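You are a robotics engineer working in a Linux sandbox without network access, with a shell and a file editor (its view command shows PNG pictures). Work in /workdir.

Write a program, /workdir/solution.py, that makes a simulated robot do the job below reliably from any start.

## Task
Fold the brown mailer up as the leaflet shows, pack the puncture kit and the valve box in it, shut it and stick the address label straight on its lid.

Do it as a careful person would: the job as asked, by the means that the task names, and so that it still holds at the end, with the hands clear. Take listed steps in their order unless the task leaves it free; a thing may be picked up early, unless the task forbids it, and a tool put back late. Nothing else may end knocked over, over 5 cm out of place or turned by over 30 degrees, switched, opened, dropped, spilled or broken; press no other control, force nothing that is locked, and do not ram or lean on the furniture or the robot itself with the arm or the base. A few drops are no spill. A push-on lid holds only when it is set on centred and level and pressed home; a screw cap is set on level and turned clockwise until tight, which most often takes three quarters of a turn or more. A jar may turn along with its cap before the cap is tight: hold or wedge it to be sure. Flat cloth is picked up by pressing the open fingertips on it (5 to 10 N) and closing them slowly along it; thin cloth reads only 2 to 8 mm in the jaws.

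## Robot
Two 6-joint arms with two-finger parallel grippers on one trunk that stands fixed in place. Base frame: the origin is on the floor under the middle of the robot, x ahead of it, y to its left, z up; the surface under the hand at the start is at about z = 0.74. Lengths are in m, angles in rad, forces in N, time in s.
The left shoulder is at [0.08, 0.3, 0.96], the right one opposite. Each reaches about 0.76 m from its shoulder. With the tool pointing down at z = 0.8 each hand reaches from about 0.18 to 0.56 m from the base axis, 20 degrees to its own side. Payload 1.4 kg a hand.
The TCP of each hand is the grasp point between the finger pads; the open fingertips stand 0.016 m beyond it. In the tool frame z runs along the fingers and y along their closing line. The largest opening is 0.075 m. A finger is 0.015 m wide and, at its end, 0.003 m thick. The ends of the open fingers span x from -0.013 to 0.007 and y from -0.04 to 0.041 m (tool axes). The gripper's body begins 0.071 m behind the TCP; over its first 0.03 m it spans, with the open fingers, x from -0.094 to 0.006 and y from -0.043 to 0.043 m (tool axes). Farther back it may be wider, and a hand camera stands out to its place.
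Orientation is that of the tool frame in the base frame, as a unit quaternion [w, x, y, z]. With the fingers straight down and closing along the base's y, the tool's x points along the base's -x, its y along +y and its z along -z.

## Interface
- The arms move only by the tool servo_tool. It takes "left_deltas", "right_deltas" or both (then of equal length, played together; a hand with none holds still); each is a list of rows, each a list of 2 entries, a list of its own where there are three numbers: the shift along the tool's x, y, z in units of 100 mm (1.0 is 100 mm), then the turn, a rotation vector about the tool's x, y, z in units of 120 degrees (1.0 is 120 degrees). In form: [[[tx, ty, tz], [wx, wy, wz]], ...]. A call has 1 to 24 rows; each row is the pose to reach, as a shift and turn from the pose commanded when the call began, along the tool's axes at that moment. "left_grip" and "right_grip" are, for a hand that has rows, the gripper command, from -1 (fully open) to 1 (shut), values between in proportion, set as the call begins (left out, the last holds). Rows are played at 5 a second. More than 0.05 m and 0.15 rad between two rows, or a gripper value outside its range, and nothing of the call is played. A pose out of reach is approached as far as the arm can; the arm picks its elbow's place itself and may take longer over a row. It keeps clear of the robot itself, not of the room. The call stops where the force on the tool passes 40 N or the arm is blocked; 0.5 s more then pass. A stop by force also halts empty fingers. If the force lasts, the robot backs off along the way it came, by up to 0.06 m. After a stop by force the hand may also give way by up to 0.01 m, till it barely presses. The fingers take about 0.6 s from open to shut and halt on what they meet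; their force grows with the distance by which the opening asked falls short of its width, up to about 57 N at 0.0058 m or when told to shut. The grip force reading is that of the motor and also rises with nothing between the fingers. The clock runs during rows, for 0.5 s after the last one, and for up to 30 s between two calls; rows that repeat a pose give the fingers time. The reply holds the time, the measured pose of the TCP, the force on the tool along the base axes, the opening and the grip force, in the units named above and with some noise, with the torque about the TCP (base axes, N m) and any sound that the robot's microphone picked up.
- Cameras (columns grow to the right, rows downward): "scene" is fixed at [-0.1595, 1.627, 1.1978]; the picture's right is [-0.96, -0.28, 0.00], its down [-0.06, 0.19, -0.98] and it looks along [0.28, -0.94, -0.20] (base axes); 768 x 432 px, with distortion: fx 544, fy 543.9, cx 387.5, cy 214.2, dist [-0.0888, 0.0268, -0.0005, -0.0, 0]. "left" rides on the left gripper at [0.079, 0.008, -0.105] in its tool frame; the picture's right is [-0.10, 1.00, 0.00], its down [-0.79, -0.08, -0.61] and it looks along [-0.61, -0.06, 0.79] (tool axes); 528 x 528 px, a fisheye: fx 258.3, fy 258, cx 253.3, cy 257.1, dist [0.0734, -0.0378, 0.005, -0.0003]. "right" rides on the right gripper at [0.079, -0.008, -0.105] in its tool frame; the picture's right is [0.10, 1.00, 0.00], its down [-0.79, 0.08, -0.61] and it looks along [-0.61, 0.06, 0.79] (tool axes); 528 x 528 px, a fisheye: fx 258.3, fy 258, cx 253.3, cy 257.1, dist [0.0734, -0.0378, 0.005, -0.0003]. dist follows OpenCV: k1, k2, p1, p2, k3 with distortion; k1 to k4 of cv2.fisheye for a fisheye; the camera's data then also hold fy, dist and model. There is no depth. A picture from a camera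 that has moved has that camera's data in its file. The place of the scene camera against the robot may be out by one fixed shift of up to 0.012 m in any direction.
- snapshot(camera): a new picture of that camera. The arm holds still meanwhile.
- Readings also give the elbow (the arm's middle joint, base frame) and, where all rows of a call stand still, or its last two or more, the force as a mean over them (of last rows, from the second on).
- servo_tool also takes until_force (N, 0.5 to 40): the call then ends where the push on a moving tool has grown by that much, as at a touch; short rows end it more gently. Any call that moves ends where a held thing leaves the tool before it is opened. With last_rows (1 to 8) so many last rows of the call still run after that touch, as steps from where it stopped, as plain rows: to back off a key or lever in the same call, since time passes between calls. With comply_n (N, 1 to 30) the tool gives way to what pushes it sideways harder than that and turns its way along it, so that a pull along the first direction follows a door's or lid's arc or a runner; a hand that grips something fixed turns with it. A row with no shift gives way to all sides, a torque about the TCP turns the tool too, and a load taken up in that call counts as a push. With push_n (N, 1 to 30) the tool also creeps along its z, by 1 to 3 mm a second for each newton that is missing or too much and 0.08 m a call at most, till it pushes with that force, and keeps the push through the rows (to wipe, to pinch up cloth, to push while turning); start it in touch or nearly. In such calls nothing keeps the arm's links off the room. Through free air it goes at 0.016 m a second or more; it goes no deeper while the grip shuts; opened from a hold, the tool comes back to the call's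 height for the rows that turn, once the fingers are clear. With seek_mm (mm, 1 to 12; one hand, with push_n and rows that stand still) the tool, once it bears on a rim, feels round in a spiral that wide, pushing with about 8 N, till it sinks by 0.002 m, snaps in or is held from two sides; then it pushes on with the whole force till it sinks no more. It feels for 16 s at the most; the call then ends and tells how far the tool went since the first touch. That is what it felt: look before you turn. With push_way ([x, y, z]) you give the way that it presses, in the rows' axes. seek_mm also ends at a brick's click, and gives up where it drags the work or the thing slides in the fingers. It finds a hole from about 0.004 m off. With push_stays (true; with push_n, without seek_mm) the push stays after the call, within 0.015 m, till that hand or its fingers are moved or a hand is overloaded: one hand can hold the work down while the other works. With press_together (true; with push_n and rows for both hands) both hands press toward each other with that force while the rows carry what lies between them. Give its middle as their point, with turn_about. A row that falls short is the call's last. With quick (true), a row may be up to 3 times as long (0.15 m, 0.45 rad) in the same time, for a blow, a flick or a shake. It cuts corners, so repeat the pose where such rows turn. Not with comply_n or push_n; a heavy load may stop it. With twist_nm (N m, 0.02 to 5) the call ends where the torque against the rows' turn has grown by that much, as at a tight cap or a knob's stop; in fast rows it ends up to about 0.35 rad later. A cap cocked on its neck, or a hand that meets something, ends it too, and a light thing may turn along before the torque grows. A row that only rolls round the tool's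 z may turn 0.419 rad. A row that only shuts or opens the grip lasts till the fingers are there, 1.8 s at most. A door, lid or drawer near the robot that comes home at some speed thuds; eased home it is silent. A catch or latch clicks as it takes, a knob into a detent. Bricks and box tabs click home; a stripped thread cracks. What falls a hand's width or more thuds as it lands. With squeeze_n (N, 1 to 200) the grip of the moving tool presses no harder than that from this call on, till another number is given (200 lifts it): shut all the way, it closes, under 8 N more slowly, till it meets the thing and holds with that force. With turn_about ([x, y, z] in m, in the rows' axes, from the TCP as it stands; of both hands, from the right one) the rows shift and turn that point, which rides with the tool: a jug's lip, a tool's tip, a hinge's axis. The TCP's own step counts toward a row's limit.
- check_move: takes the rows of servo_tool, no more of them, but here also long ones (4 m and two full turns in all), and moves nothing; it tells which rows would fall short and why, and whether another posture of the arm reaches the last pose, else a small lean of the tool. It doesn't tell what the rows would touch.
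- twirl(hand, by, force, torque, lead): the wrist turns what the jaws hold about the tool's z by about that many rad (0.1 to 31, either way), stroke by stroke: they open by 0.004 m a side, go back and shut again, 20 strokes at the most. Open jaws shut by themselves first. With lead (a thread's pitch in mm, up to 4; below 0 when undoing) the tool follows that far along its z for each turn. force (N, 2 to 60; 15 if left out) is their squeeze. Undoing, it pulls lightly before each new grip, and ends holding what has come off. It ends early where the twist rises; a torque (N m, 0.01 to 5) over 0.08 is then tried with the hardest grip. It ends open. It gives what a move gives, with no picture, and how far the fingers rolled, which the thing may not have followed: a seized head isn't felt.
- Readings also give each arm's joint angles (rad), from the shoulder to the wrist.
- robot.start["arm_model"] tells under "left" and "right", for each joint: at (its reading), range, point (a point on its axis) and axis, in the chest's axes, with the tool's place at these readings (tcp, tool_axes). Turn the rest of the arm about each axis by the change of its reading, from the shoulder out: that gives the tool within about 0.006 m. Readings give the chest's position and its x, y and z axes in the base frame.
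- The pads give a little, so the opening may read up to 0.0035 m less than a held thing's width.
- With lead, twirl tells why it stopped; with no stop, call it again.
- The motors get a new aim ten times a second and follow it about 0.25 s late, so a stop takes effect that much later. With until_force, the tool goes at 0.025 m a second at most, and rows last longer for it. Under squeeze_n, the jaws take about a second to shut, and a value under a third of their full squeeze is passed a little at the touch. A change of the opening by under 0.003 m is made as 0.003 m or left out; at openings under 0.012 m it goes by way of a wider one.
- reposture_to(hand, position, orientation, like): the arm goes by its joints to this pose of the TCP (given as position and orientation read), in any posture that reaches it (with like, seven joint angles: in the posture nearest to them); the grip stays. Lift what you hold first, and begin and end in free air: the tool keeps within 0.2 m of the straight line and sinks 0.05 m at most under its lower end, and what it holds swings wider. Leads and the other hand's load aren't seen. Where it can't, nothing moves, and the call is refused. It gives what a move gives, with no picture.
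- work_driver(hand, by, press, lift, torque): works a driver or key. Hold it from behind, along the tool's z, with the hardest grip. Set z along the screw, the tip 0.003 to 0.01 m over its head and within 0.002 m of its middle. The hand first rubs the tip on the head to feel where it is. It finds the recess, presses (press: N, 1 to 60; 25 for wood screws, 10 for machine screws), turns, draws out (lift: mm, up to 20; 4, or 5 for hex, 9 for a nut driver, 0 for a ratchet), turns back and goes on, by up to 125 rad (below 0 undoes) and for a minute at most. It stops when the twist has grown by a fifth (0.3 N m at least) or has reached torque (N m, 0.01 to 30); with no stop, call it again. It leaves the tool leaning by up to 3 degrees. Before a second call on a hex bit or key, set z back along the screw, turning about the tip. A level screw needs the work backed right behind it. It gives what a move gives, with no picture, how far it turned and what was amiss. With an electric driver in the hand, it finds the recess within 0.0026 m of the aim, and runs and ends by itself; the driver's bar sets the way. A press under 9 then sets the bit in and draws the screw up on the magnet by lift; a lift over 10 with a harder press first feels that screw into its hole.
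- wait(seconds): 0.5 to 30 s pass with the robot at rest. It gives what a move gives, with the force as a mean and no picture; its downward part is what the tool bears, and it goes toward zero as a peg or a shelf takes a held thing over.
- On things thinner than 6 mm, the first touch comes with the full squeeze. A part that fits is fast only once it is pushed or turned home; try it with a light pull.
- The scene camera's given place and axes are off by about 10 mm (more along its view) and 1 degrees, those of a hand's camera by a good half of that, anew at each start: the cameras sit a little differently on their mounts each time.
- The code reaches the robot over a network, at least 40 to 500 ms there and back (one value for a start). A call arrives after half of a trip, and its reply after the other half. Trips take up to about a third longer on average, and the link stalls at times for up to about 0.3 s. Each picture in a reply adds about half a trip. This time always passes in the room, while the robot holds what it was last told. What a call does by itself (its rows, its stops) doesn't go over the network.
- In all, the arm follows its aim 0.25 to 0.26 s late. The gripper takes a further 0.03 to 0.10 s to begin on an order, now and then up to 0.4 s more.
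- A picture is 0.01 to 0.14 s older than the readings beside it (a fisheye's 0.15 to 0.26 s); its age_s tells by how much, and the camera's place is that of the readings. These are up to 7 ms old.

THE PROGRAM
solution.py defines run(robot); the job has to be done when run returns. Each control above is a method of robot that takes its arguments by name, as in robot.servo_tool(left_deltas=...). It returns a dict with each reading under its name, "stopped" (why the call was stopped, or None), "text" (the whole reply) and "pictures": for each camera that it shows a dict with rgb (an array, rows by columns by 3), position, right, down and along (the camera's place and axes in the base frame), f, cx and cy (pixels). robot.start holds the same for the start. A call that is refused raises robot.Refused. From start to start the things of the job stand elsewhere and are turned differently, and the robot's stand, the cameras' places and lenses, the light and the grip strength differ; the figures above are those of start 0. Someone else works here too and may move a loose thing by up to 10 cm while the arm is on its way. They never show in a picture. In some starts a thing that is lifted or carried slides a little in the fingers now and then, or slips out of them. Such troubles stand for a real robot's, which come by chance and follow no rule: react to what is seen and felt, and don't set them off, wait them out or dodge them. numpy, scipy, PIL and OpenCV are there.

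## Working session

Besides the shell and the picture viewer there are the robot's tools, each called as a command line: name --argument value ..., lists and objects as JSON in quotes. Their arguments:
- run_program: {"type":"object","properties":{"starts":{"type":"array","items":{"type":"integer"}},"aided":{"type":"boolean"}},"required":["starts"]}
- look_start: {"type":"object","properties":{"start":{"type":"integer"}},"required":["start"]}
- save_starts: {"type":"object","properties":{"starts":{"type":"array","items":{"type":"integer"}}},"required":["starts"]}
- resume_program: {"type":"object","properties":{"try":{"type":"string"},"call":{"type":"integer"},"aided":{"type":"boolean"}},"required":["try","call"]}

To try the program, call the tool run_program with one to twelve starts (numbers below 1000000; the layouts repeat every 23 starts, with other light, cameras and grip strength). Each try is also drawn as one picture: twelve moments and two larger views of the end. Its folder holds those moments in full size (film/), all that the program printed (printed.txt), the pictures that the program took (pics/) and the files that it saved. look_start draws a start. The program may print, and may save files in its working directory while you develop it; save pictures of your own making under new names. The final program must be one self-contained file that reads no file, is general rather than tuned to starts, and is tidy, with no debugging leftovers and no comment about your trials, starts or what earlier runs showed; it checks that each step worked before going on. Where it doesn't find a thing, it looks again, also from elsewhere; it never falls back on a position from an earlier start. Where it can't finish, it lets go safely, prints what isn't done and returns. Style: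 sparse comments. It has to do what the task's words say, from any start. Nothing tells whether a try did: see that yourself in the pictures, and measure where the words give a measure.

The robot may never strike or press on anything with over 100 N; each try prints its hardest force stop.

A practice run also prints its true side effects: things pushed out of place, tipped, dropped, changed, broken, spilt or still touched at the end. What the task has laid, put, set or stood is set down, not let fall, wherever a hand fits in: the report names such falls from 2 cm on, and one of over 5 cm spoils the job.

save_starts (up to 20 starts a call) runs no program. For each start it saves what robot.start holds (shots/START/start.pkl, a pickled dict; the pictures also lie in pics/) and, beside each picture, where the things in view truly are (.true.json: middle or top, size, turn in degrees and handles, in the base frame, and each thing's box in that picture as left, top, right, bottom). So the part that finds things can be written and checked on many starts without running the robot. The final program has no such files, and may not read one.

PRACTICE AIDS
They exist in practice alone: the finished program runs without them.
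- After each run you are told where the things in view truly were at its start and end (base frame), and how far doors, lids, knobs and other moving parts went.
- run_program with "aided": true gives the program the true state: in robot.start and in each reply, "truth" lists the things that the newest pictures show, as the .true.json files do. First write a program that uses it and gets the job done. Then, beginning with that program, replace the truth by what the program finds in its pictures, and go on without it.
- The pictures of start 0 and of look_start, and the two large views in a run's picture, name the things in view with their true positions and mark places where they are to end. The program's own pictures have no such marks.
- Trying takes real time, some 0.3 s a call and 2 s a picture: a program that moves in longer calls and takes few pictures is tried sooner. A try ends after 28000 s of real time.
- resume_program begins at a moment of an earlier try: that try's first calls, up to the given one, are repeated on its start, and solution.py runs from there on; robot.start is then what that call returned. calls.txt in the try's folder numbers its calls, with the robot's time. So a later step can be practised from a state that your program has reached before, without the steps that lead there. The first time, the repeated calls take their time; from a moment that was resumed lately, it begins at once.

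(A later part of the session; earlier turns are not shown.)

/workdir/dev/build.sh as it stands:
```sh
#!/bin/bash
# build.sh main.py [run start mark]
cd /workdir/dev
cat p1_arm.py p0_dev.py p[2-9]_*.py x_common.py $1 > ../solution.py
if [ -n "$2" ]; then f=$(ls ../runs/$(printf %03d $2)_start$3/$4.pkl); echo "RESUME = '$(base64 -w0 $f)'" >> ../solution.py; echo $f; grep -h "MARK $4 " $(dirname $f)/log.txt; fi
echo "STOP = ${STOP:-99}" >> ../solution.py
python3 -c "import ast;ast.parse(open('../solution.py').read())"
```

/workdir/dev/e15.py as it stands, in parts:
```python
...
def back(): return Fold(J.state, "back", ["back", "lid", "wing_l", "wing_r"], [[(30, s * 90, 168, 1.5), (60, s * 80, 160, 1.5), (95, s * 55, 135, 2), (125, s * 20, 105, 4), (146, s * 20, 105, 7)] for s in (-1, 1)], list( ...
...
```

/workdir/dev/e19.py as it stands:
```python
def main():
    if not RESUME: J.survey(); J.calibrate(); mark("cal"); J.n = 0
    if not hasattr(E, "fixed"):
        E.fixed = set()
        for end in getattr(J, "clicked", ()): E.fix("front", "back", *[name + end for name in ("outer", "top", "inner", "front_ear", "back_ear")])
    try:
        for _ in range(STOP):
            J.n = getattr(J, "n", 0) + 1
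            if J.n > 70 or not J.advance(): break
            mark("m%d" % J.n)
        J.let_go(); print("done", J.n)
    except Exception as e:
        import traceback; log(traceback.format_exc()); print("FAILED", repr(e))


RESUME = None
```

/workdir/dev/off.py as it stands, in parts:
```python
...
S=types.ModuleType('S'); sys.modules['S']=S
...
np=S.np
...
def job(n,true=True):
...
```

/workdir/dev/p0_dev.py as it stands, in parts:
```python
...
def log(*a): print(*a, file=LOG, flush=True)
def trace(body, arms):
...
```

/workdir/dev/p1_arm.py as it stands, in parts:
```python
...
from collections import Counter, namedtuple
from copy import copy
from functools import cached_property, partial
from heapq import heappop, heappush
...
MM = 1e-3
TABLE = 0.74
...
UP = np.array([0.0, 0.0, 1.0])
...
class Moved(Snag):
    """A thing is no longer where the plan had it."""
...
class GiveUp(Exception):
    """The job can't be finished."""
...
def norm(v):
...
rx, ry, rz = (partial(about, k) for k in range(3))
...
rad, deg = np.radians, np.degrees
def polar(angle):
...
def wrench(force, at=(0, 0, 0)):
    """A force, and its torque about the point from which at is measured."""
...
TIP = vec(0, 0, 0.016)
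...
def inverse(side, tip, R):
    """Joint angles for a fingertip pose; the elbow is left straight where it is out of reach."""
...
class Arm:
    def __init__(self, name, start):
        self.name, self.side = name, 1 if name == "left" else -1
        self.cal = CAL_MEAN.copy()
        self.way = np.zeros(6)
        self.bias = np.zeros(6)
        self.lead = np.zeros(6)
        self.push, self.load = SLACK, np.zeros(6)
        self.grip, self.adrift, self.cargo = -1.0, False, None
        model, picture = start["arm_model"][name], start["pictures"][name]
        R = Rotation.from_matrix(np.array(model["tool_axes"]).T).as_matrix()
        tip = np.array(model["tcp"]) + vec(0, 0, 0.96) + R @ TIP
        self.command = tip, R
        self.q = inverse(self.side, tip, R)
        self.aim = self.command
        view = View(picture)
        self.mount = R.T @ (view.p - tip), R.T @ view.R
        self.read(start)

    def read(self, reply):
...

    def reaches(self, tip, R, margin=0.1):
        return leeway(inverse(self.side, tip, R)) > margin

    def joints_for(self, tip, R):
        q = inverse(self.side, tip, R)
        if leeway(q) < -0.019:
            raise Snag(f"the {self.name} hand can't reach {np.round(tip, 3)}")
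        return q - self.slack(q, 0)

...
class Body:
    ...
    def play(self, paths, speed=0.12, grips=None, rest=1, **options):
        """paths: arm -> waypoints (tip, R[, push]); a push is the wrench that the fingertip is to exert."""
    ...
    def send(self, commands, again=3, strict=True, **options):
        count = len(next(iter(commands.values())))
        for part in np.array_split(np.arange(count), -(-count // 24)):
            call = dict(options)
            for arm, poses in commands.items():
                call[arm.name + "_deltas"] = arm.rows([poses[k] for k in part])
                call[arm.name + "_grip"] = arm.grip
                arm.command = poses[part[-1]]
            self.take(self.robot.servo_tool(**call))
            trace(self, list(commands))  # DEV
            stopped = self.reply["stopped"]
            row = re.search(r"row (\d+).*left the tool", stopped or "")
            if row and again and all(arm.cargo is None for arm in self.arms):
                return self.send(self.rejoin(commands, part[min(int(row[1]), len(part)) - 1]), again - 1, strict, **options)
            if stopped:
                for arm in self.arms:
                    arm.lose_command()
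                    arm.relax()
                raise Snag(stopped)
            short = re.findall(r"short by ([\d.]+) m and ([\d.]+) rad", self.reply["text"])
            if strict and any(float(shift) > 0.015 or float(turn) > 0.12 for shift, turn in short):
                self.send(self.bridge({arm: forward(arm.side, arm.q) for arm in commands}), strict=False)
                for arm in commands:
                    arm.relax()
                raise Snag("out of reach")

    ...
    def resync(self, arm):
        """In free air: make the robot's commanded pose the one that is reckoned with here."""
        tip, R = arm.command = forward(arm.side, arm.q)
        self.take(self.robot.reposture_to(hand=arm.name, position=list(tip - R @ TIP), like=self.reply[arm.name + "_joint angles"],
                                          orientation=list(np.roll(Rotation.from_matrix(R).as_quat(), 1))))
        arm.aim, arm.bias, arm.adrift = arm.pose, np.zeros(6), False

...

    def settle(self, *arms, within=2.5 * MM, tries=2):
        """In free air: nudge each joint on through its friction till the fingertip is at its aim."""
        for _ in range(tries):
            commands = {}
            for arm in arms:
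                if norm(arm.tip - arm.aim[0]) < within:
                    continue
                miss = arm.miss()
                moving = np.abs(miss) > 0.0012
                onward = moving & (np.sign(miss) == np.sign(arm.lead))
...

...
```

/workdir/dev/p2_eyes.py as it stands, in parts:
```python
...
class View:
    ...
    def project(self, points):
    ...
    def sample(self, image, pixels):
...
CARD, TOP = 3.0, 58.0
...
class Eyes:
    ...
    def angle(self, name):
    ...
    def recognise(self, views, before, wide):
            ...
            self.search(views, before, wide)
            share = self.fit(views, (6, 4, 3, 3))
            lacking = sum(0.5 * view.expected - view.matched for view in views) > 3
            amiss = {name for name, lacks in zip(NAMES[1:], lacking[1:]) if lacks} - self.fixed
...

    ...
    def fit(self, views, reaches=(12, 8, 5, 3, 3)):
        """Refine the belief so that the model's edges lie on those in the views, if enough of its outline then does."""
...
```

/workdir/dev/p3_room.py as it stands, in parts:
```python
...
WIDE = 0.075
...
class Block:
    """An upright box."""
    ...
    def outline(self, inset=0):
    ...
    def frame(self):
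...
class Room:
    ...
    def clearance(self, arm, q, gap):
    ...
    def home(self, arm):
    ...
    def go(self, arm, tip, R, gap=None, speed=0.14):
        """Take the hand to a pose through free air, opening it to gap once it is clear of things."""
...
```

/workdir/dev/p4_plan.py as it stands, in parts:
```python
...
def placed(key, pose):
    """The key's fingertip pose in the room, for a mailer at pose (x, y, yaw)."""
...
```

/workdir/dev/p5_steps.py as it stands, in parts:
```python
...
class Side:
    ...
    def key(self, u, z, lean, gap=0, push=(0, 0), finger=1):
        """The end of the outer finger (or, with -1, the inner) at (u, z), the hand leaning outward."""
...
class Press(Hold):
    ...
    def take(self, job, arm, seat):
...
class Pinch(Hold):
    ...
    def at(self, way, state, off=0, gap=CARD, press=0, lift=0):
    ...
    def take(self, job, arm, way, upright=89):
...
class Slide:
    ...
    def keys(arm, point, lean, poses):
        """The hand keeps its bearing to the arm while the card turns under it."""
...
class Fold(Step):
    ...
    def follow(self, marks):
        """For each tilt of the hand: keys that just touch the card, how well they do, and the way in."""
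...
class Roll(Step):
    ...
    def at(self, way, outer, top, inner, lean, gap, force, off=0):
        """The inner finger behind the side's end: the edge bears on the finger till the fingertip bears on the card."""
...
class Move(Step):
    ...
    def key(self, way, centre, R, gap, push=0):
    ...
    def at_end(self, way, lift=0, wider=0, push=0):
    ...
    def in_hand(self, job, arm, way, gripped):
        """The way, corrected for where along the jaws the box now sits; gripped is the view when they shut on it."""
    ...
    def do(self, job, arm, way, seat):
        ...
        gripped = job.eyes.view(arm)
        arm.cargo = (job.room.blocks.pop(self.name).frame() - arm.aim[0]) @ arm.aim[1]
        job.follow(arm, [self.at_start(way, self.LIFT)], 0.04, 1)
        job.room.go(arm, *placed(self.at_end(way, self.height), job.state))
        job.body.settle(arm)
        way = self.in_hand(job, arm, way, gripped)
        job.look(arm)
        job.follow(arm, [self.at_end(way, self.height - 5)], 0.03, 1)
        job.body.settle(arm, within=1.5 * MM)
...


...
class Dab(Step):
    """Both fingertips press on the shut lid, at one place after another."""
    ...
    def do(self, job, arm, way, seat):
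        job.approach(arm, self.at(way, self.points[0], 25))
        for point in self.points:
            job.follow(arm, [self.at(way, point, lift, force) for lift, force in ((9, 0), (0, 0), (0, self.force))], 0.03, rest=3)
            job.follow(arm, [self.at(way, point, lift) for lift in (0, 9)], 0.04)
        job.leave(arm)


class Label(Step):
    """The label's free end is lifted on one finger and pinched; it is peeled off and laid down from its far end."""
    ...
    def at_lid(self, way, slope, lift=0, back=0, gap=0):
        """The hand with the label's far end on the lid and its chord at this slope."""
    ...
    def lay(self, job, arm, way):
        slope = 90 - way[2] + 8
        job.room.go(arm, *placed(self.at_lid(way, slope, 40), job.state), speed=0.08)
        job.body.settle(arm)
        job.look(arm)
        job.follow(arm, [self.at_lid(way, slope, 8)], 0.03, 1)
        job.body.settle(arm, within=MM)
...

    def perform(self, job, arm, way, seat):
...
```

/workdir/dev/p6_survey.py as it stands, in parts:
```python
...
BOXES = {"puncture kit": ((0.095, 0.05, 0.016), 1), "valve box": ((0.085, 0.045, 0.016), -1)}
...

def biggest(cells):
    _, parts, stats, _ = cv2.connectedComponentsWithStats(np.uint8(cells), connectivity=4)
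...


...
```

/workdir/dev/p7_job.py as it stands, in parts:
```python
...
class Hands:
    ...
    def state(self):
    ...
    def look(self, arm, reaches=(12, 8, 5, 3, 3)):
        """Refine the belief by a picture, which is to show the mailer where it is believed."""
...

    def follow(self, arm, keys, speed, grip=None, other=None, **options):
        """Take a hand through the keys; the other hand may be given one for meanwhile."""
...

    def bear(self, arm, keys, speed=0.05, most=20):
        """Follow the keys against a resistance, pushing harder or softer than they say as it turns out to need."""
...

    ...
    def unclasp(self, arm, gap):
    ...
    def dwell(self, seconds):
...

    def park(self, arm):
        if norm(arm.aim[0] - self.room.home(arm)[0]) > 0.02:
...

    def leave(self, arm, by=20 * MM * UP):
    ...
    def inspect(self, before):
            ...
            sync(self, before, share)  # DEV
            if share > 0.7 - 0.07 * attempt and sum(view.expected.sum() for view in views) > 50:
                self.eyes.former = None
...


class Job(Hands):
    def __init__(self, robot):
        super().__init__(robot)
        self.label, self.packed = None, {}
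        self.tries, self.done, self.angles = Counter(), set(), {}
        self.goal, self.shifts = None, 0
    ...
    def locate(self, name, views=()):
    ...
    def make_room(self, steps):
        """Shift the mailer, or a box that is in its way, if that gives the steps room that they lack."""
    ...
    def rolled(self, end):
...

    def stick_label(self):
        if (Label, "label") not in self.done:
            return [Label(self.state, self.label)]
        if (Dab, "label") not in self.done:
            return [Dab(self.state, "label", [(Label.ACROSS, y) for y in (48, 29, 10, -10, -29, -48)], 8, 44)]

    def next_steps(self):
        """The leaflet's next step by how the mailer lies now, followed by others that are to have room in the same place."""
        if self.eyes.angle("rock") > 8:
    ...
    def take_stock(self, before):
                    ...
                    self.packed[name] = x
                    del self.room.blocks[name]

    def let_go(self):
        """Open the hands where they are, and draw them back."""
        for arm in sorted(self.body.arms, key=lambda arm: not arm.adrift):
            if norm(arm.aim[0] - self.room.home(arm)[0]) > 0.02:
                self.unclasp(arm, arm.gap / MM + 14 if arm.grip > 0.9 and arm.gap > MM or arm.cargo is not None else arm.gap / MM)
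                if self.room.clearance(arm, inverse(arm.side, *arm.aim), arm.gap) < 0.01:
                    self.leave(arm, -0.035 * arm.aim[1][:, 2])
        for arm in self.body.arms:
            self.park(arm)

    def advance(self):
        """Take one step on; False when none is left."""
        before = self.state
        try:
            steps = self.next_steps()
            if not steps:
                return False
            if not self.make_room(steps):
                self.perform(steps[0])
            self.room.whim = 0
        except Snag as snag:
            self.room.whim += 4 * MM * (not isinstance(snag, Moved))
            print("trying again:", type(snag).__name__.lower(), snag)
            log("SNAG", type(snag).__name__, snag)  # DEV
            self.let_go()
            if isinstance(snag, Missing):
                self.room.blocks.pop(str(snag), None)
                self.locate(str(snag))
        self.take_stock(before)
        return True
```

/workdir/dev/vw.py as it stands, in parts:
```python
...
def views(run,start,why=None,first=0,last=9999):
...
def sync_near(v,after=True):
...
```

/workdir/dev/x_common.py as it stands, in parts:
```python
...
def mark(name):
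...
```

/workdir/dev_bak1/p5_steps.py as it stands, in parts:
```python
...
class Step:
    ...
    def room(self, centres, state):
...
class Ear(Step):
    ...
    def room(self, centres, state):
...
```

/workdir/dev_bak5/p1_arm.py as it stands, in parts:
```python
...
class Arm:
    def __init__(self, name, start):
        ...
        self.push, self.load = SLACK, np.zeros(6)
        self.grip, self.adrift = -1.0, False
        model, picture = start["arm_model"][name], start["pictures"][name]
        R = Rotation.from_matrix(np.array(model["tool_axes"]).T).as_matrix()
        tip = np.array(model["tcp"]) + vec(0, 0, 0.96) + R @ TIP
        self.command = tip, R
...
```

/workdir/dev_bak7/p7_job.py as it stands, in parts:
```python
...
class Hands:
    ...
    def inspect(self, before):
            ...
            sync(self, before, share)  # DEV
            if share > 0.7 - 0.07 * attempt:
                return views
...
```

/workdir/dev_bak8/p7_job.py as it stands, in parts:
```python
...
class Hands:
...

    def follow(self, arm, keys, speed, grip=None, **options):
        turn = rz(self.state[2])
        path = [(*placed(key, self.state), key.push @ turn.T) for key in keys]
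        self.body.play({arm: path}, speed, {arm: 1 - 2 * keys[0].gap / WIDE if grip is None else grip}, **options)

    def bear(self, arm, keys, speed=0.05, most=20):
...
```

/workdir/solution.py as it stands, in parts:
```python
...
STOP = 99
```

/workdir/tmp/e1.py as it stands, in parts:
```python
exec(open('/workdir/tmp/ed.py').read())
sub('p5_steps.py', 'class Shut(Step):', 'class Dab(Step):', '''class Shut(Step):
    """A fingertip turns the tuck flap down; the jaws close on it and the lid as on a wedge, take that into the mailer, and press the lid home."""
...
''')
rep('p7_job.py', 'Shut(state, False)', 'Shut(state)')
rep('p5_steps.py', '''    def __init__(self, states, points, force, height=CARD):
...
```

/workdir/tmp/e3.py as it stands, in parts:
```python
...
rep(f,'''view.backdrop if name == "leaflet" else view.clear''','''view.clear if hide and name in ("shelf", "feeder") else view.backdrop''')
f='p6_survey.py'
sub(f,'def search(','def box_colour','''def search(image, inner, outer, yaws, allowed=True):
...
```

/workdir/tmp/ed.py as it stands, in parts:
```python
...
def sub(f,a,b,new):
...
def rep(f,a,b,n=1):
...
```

View /workdir/tmp/a.png

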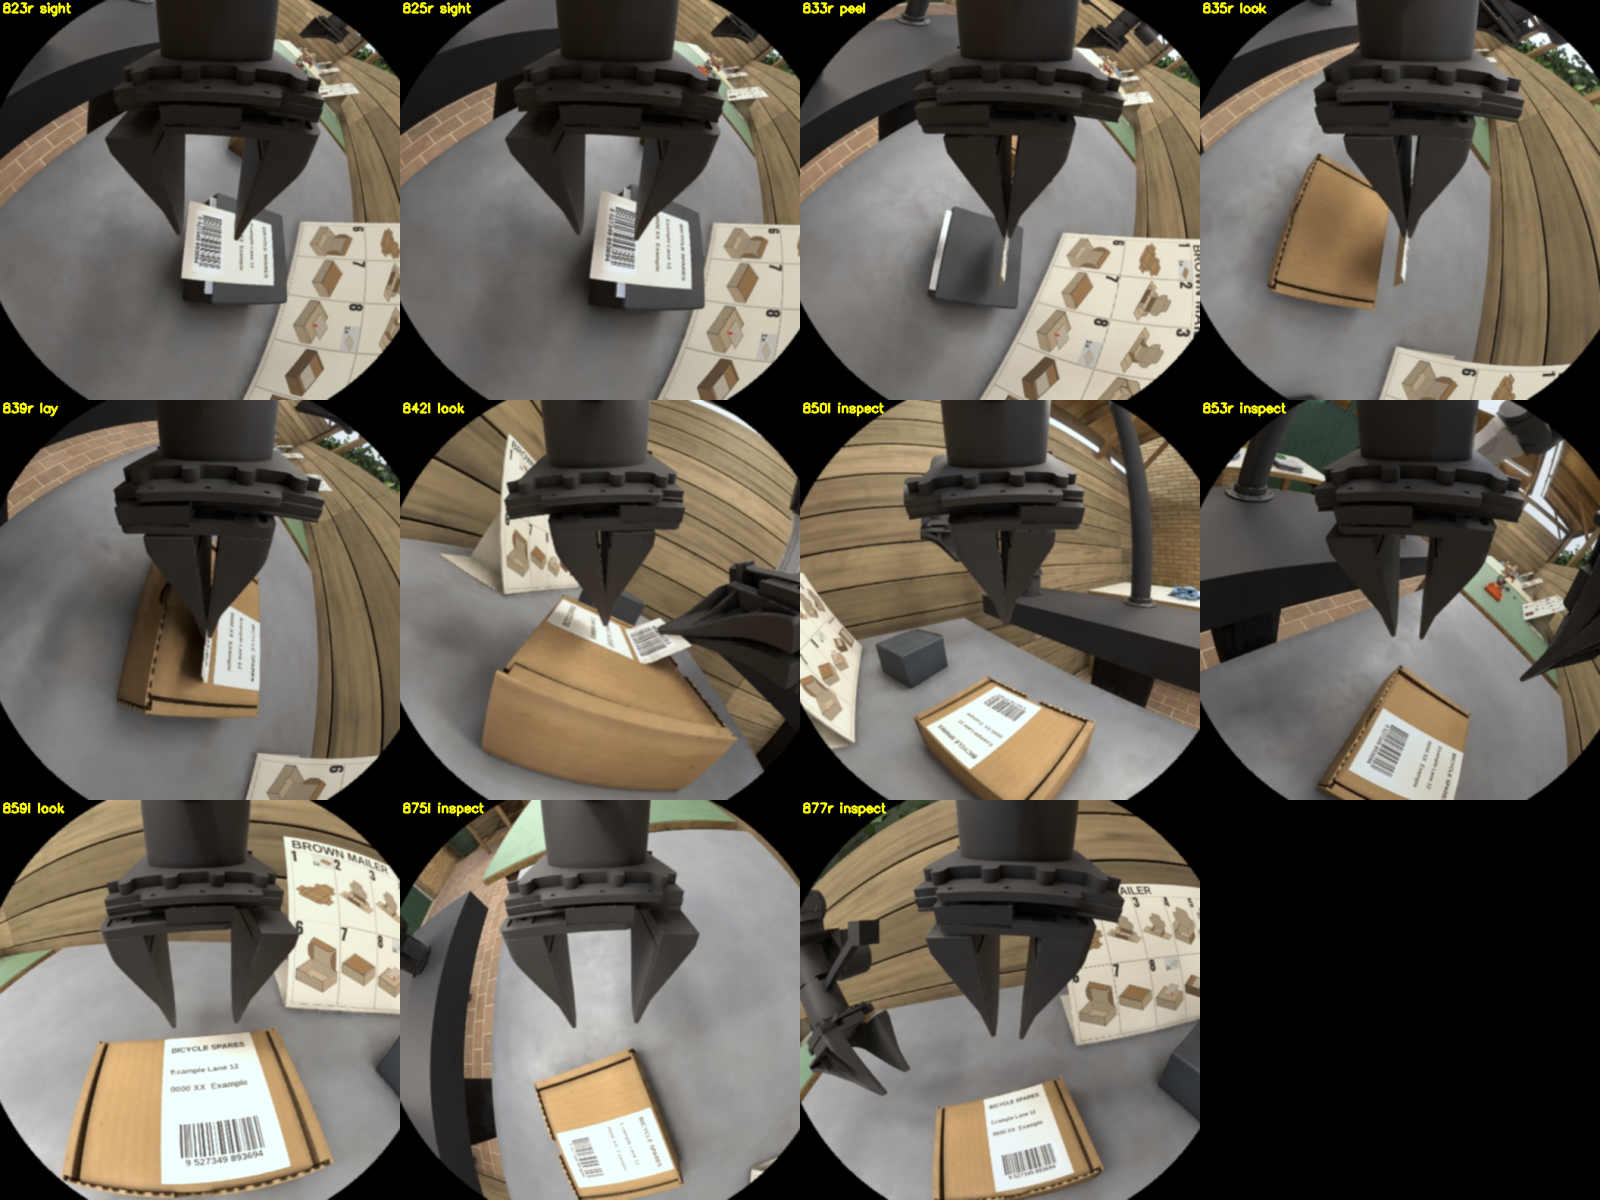

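```bash
cd /workdir/dev && sed -n 1,175p p2_eyes.py
```

```text
# ---------------------------------------------------------------- cameras

class View:
    """A hand camera's picture, with its fisheye model and pose."""

    def __init__(self, picture, white=np.ones(3)):
        self.p = np.array(picture["position"], float)
        self.R = Rotation.from_matrix(np.array([picture[k] for k in ("right", "down", "along")]).T).as_matrix()
        self.f, self.c = vec(picture["f"], picture["fy"]), vec(picture["cx"], picture["cy"])
        self.k, self.white = np.array(picture["dist"], float), white
        self.rgb = cv2.GaussianBlur(np.asarray(picture["rgb"], np.float32), (0, 0), 0.7) / np.float32(white)
        self.clear = np.uint8(norm((np.indices(self.rgb.shape[:2])[::-1].transpose(1, 2, 0) - self.c) / self.f) < 1.13)
        self.backdrop = np.ones_like(self.clear)

    @cached_property
    def light(self):
        return self.rgb.mean(2)

    @cached_property
    def brown(self):
        return self.rgb[..., 0] - self.rgb[..., 2]

    @cached_property
    def headroom(self):
        """How much redder than blue card would show there; glare leaves little."""
        return np.clip(np.log((255 / self.white[0] + 8) / (self.rgb[..., 2] + 8)), 0.1, 0.45)

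    @cached_property
    def card(self):
        """About 1 on card and 0 on the table."""
        return np.clip(np.log((self.rgb[..., 0] + 8) / (self.rgb[..., 2] + 8)) / self.headroom, 0, 1)

    @cached_property
    def red(self):
        """Above 0 on red, below 0 on green, about 0 on card and table."""
        return self.rgb @ np.float32([1, -2, 1]) / (self.light + 15)

    @cached_property
    def glow(self):
        return np.log(self.light + 30)

    @cached_property
    def votes(self):
        """At half size: how much each pixel speaks for or against the mailer's covering it."""
        vote = np.clip(4 * self.card - 2, -1, self.backdrop) * np.clip(8 * self.headroom - 0.8, 0, 1)
        return np.float32(vote * self.clear * (np.abs(self.red) < 0.4))[::2, ::2].copy()

    def table_colour(self):
        pixels = self.project(vec(*product(np.arange(0.3, 0.65, 0.01), np.arange(-0.45, 0.45, 0.01), [TABLE])))
        colours = self.rgb[tuple(np.int32(pixels[self.inside(pixels)]).T[::-1])]
        colours = colours[(colours.min(1) > 60) & (colours.max(1) < 240)]
        tint = colours[:, 0] / colours[:, 2]
        grey = np.median(colours[np.abs(tint - np.percentile(tint, 20, method="lower")) < 0.06], 0)
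        return grey / grey.mean()

    def stretch(self, angle):
        s = angle * angle
        return 1 + s * (self.k[0] + s * (self.k[1] + s * (self.k[2] + s * self.k[3])))

    def project(self, points):
        X = (points - self.p) @ self.R
        r = np.maximum(np.hypot(X[..., 0], X[..., 1]), 1e-12)
        angle = np.minimum(np.arctan2(r, X[..., 2]), 1.7)
        return X[..., :2] * (angle * self.stretch(angle) / r)[..., None] * self.f + self.c

    def rays(self, pixels):
        m = (pixels - self.c) / self.f
        d = np.maximum(norm(m), 1e-9)
        angle = d
        for _ in range(6):
            angle = d / self.stretch(angle)
        return np.concatenate([m * (np.sin(angle) / d)[..., None], np.cos(angle)[..., None]], -1) @ self.R.T

    def on_level(self, pixels, z):
        d = self.rays(pixels)
        return self.p + d * ((z - self.p[2]) / np.minimum(d[..., 2], -1e-3))[..., None]

    def inside(self, pixels):
        """Whether the pixels show the room, not the robot's own arms or the lens's rim."""
        return self.sample(self.clear, pixels) > 0

    def slope(self, points, normal):
        """By how many pixels the points move along the normals for each metre that they move."""
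        return np.stack([((self.project(points + d) - self.project(points)) * normal).sum(1) for d in np.eye(3) * 1e-5], 1) / 1e-5

    def paint(self, mask, points):
        """Clear the mask where a convex thing with these points shows."""
        points = points[unit(points - self.p) @ self.R[:, 2] > 0.1]
        if len(points) > 2:
            cv2.fillConvexPoly(mask, cv2.convexHull(np.int32(self.project(points).round())), 0)

    def blot(self, centres, radii):
        """Mark what these balls hide."""
        for centre, radius in zip(centres, radii):
            ray = unit(centre - self.p)
            across = unit(np.cross(ray, self.R[:, 0] + 0.01))
            self.paint(self.clear, centre + radius * polar(np.arange(0, 360, 22.5)).T @ [across, np.cross(ray, across)])

    def sample(self, image, pixels):
        return map_coordinates(image, [pixels[..., 1], pixels[..., 0]], order=1)


# ---------------------------------------------------------------- the mailer's shape

CARD, TOP = 3.0, 58.0


def blank_panels():
    """name: (parent, point on the crease, its axis, outline), in mm on the flat blank."""
    def both(half):
        return half + [(-x, y) for x, y in half[::-1]]

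    panels = {
        "base": (None, None, None, both([(83.2, -61.5), (83.2, 61.5)])),
        "front": ("base", (0, -61.5), (-1, 0), both([(12, -116.5), (80, -116.5), (80, -61.5)])),
        "back": ("base", (0, 61.5), (1, 0), both([(80, 61.5), (80, 116.5)])),
        "lid": ("back", (0, 116.5), (1, 0), both([(72.5, 116.5), (72.5, 236.2)])),
        "tuck": ("lid", (0, 236.2), (1, 0), both([(68, 236.2), (68, 266), (62.3, 278.4), (50, 283.8)])),
    }
    ear = [(80, 64), (136.7, 64), (136.7, 100.5), (111, 112.8), (80, 114.8)]
    sides = {
        "front_ear": ("front", 80, [(x, -y) for x, y in ear[::-1]]),
        "back_ear": ("back", 80, ear),
        "outer": ("base", 83.2, [(83.2, -61.5), (138.3, -61.5), (138.3, 61.5), (83.2, 61.5)]),
        "top": ("outer", 138.3, [(138.3, -59.5), (145.1, -59.2), (145.1, 59.2), (138.3, 59.5)]),
        "inner": ("top", 145.1, [(145.1, -59.2), (198.6, -56.5), (198.6, 56.5), (145.1, 59.2)]),
        "wing": ("lid", 72, [(72, 120), (82, 124), (94, 132.3), (106.8, 149), (117.8, 170), (118, 213), (72, 229.3)]),
    }
    for s, end in ((1, "_r"), (-1, "_l")):
        for name, (parent, x, outline) in sides.items():
            panels[name + end] = (parent + end * (parent in sides), (s * x, 0), (0, -s),
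                                  [(s * x, y) for x, y in outline[::s]])
    return panels


PANELS = blank_panels()
NAMES = list(PANELS)
# The state is x, y, yaw, the crease angles, and how far the whole is rocked about the back crease.
INDEX = {name: k for k, name in enumerate(NAMES + ["rock"])}
STATE = 2 + len(INDEX)
PARENT = [INDEX.get(PANELS[name][0]) for name in NAMES]
OUTLINES = [np.array(PANELS[name][3]) * MM for name in NAMES]
MOVES_WITH = np.eye(len(NAMES), dtype=bool)
for _k, _parent in enumerate(PARENT[1:], 1):
    MOVES_WITH[_k] |= MOVES_WITH[_parent]


def beyond_outline(k, points):
    along = unit(np.roll(OUTLINES[k], -1, 0) - OUTLINES[k])
    normal = np.c_[along[:, 1], -along[:, 0]]
    return (points @ normal.T - (OUTLINES[k] * normal).sum(1)).max(-1)


def edge_samples():
    """Points along each panel's outline, the outward way at each, and whether the card is cut there."""
    samples = []
    for k, outline in enumerate(OUTLINES):
        joined = [j for j, parent in enumerate(PARENT) if parent == k or j == PARENT[k]]
        for a, b in zip(outline, np.roll(outline, -1, 0)):
            notch = NAMES[k] == "front" and abs(a[0] + b[0]) < MM and abs(a[0]) < 20 * MM
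            count = 0 if notch else int(norm(b - a) / (5 * MM))
            for point in a + (np.arange(count)[:, None] + 0.5) / max(count, 1) * (b - a):
                cut = min(beyond_outline(j, point) for j in joined) > MM
                samples.append((k, [*point, 0], unit(vec(b[1] - a[1], a[0] - b[0], 0)), cut))
    return map(np.array, zip(*samples))


EDGE_PANEL, EDGE_POINT, EDGE_OUT, EDGE_CUT = edge_samples()
CONTOURS = [np.vstack([np.linspace((*a, 0), (*b, 0), int(norm(b - a) / 0.02) + 1, endpoint=False)
                       for a, b in zip(outline, np.roll(outline, -1, 0))]) for outline in OUTLINES]
# Visible edge points; along is a millimetre of the edge in the picture, and plain tells that the table lies behind.
Edges = namedtuple("Edges", "panel points pixels normal along plain")
```

```bash
cd /workdir/dev && cp -r /workdir/dev /workdir/dev_bak10 && cat > /workdir/tmp/t1.py <<'EOF'
exec(open('/workdir/tmp/ed.py').read())
# arms: refusals
sub('p1_arm.py','''            self.take(self.robot.servo_tool(**call))
''','''            row = re.search''','''            try:
                self.take(self.robot.servo_tool(**call))
                stopped = self.reply["stopped"]
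            except self.robot.Refused as refusal:
                stopped = f"refused: {refusal}"
            trace(self, list(commands))  # DEV
''')
sub('p1_arm.py','''        self.take(self.robot.reposture_to(''','''    def settle''','''        with suppress(self.robot.Refused):
            self.take(self.robot.reposture_to(hand=arm.name, position=list(tip - R @ TIP), like=self.reply[arm.name + "_joint angles"],
                                              orientation=list(np.roll(Rotation.from_matrix(R).as_quat(), 1))))
        arm.aim, arm.bias, arm.adrift = arm.pose, np.zeros(6), False

''')
rep('p1_arm.py','from copy import copy\n','from contextlib import suppress\nfrom copy import copy\n')
sub('p1_arm.py','    def reaches(self','    def joints_for','')
rep('p1_arm.py','''        self.grip, self.adrift, self.cargo = -1.0, False, None
''','''        self.grip, self.adrift = -1.0, False
        # Points of what the hand carries, in its axes, and the pose at which it took that up.
        self.cargo = self.taken = None
''')
# eyes
rep('p2_eyes.py','''            share = self.fit(views, (6, 4, 3, 3))
''','''            share = self.fit(views, (6, 4, 3, 3)) * (sum(view.expected.sum() for view in views) > 50)
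''')
rep('p7_job.py','''            if share > 0.7 - 0.07 * attempt and sum(view.expected.sum() for view in views) > 50:''','''            if share > 0.7 - 0.07 * attempt:''')
sub('p7_job.py','    def follow(self, arm, keys, speed','    def bear(','''    def follow(self, arm, keys, speed, grip=None, **options):
        path = [(*placed(key, self.state), key.push @ rz(-self.state[2])) for key in keys]
        self.body.play({arm: path}, speed, {arm: 1 - 2 * keys[0].gap / WIDE if grip is None else grip}, **options)

''')
rep('p7_job.py','''    def park(self, arm):''','''    def bring(self, arm, key, speed):
        """Take what the hand carries to a key over the mailer, even if that is moved meanwhile."""
        for _ in range(3):
            self.room.go(arm, *placed(key, self.state), speed=speed)
            self.body.settle(arm)
            with suppress(Moved):
                return self.look(arm)
        raise Moved("mailer")

    def park(self, arm):''')
sub('p7_job.py','''    def stick_label(self):''','''    def next_steps''','''    def stick_label(self):
        if self.stuck is None:
            return [Label(self.state, self.label)]
        if (Dab, "label") not in self.done:
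            x, y, yaw = self.stuck
            return [Dab(self.state, "label", [(x, y) + along * polar(deg(yaw) + 90) for along in (48, 29, 10, -10, -29, -48)], 8, 44)]

''')
rep('p7_job.py','''        self.label, self.packed = None, {}
''','''        self.label, self.stuck, self.packed = None, None, {}
''')
sub('p7_job.py','''                    del self.room.blocks[name]

''',None,'''                    del self.room.blocks[name]
        if self.tries[Label, "label"] and self.stuck is None:
            self.stuck = label_on_lid(views, self.state)

    def let_go(self):
        """Put back what the hands carry, open them where they are, and draw them back."""
        for arm in sorted(self.body.arms, key=lambda arm: not arm.adrift):
            if arm.cargo is not None and arm.gap > 0.02:
                tip, R = arm.taken
                self.room.go(arm, tip + 0.02 * UP, R)
                self.body.play({arm: [(tip, R, wrench(-2 * UP))]}, 0.03)
                self.unclasp(arm, 75)
            if norm(arm.aim[0] - self.room.home(arm)[0]) > 0.02:
                self.unclasp(arm, arm.gap / MM + 14 if arm.grip > 0.9 and arm.gap > MM or arm.cargo is not None else arm.gap / MM)
                if self.room.clearance(arm, inverse(arm.side, *arm.aim), arm.gap) < 0.01:
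                    self.leave(arm, -0.035 * arm.aim[1][:, 2])
        for arm in self.body.arms:
            self.park(arm)

    def recover(self, snag):
        print("trying again:", type(snag).__name__.lower(), snag)
        log("SNAG", type(snag).__name__, snag)  # DEV
        self.room.whim += 4 * MM * (not isinstance(snag, Moved))
        self.let_go()
        if isinstance(snag, Missing):
            self.room.blocks.pop(str(snag), None)
            self.locate(str(snag))

    def persist(self, action, snag=None):
        for _ in range(5):
            try:
                if snag:
                    self.recover(snag)
                return action()
            except Snag as another:
                snag = another
        raise GiveUp(f"the arms can't get on ({snag})")

    def advance(self):
        """Take one step on; False when none is left."""
        before, steps, snag = self.state, self.next_steps(), None
        if not steps:
            return False
        try:
            if not self.make_room(steps):
                self.perform(steps[0])
            self.room.whim = 0
        except Snag as trouble:
            snag = trouble
        self.persist(partial(self.take_stock, before), snag)
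        return True

    def undone(self):
        parts = {"the mailer isn't folded": self.rolled("_r") and self.rolled("_l"),
                 **{f"the {name} isn't packed": name in self.packed for name in BOXES},
                 "the lid isn't shut": (Dab, "lid") in self.done and self.eyes.angle("lid") >= 72,
                 "the label isn't stuck on straight": (Dab, "label") in self.done and abs(self.stuck[2]) < rad(5)}
        return [part for part, done in parts.items() if not done]
''')
rep('p6_survey.py','''def biggest(cells):''','''def label_on_lid(views, state):
    """The label's place (mm) and turn in the mailer's frame, if the views show it on the lid."""
    best = 0.5, None
    for view in views:
        label = Block(*state[:2] + Label.ACROSS * MM * polar(deg(state[2])), state[2], (0.076, 0.114, 0), TABLE + TOP * MM)
        share = label.trace(view, 1 - view.card, 0.3)
        inner = view.project(label.outline(0.008))
        log("  on lid", share, rz(-state[2])[:2, :2] @ (label.centre[:2] - state[:2]) / MM, deg(label.yaw - state[2]))  # DEV
        if share > best[0] and np.median(view.sample(view.card, inner)) < 0.4:
            best = share, np.r_[rz(-state[2])[:2, :2] @ (label.centre[:2] - state[:2]) / MM, label.yaw - state[2]]
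    return best[1]


def biggest(cells):''')
# steps
rep('p5_steps.py','''        arm.cargo = (job.room.blocks.pop(self.name).frame() - arm.aim[0]) @ arm.aim[1]
''','''        arm.cargo, arm.taken = (job.room.blocks.pop(self.name).frame() - arm.aim[0]) @ arm.aim[1], arm.aim
''')
rep('p5_steps.py','''        job.room.go(arm, *placed(self.at_end(way, self.height), job.state))
        job.body.settle(arm)
        way = self.in_hand(job, arm, way, gripped)
        job.look(arm)
''','''        job.bring(arm, self.at_end(way, self.height), 0.14)
        way = self.in_hand(job, arm, way, gripped)
''')
rep('p5_steps.py','''        job.room.go(arm, *placed(self.at_lid(way, slope, 40), job.state), speed=0.08)
        job.body.settle(arm)
        job.look(arm)
''','''        job.bring(arm, self.at_lid(way, slope, 40), 0.08)
''')
rep('p5_steps.py','''        for point in self.points:
            job.follow(arm, [self.at(way, point, lift, force) for lift, force in ((9, 0), (0, 0), (0, self.force))], 0.03, rest=3)
''','''        for point in self.points:
            job.follow(arm, [self.at(way, point, lift, force) for lift, force in ((9, 0), (0, 0), (0, self.force))], 0.03, rest=3)
            if point is self.points[-1]:
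                job.dwell(10)
''')
open('e19.py','w').write('''def main():
    try:
        if not RESUME: J.persist(J.survey); J.persist(J.calibrate); mark("cal"); J.n = 0
        if not hasattr(J, "stuck"): J.stuck = None
        for _ in range(STOP):
            J.n = getattr(J, "n", 0) + 1
            if J.n > 70 or not J.advance(): break
            mark("m%d" % J.n)
        J.persist(J.let_go); print("done", J.n, J.undone(), J.stuck)
    except Exception as e:
        import traceback; log(traceback.format_exc()); print("FAILED", repr(e))


RESUME = None
''')
EOF
python3 /workdir/tmp/t1.py && grep -n "body.move\|body.shift\|\.reaches(" *.py; ./build.sh e19.py && cat off.py | head -30
```

```text
# offline helpers: load solution as module with a fake robot
import pickle,sys,os,json,glob,time,types
os.chdir('/workdir/tmp')
S=types.ModuleType('S'); sys.modules['S']=S
exec(compile(open('/workdir/solution.py').read(),'solution.py','exec'),S.__dict__)
np=S.np
S.log=print
def truth(n):
    T={}
    for f in glob.glob(f'/workdir/shots/{n}/**/*.true.json',recursive=True):
        d=json.load(open(f))
        for t in (d if isinstance(d,list) else d['things']): T[t['name']]=t
    return T
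def job(n,true=True):
    r=types.SimpleNamespace(start=pickle.load(open(f'/workdir/shots/{n}/start.pkl','rb')))
    J=S.Job(r); T=truth(n)
    if true:
        t=T['address label']; T['label feeder']=dict(centre=np.array(t['centre'])+S.rz(np.radians(t['yaw']))@[0,0.026,0],yaw=t['yaw'])
        t=T['brown mailer']; J.eyes.moved(0.003,1,(t['centre'][0],t['centre'][1],np.radians(t['yaw'])))
        for name,key,size in (("feeder","label feeder",(0.125,0.125,0.08)),("kit","puncture kit",(0.095,0.05,0.016)),("valves","valve box",(0.085,0.045,0.016))):
            if key in T: J.room.blocks[name]=S.Block(*T[key]['centre'][:2],np.radians(T[key]['yaw']),size)
    return J,T
def why(J,arm,keys,st):
    q=S.inverse(arm.side,*S.placed(keys,st)); c=S.balls(arm.side,q,keys.gap)
    out={'lee':round(float(S.leeway(q).min()),2)}
    for n,d in [('shelf',S.SHELF.distance(c)-0.012),('table',np.where(np.arange(c.shape[-2])>=S.FINGERS,c[...,2]-S.TABLE,1))]+[(n,b.distance(c)) for n,b in J.room.blocks.items()]:
        d=d-S.RADII; i=np.unravel_index(d.argmin(),d.shape); 
        if d.min()<0.03: out[n]=(round(d.min()*1e3),tuple(map(int,i)))
    return out
def ckpt(run,name):
```

```bash
cd /workdir/dev && cat > /workdir/tmp/t2.py <<'EOF'
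exec(open('/workdir/dev/vw.py').read())
np.set_printoptions(precision=2,suppress=True)
for v in views(75,5,('inspect',),800,900):
    s=sync_near(v)
    st=s['seen']
    print(v.n, end=' ')
    r=S.label_on_lid([v],st)
    t=s['truth']['address label']; m=s['truth']['brown mailer']
    print('   ->',r, 'true', S.rz(-np.radians(m['yaw']))[:2,:2]@(np.array(t['centre'][:2])-m['centre'][:2])*1e3, t['yaw']-m['yaw'])
EOF
python3 /workdir/tmp/t2.py
```

```text
800   on lid 0.0 [18.  0.] 0.0
   -> None true [303.01 -55.31] 12.0
803   on lid 0.0 [18.  0.] 0.0
   -> None true [303.01 -55.31] 12.0
815   on lid 0.0 [18. -0.] 0.0
   -> None true [303.01 -55.31] 12.0
817   on lid 0.0 [18. -0.] 0.0
   -> None true [303.01 -55.31] 12.0
850   on lid 1.0 [22.33  0.86] -0.8963968883580754
   -> [22.33  0.86 -0.02] true [20.13  2.2 ] 1.0
853   on lid 0.7974683544303798 [20.24  1.77] 0.9740005928312514
   -> [20.24  1.77  0.02] true [20.13  2.2 ] 1.0
875   on lid 1.0 [20.34  1.92] -0.30467682402479634
   -> [20.34  1.92 -0.01] true [20.13  2.2 ] 1.0
877   on lid 0.8085106382978723 [20.8   2.36] 0.012394207161116276
   -> [20.8   2.36  0.  ] true [20.13  2.2 ] 1.0
```

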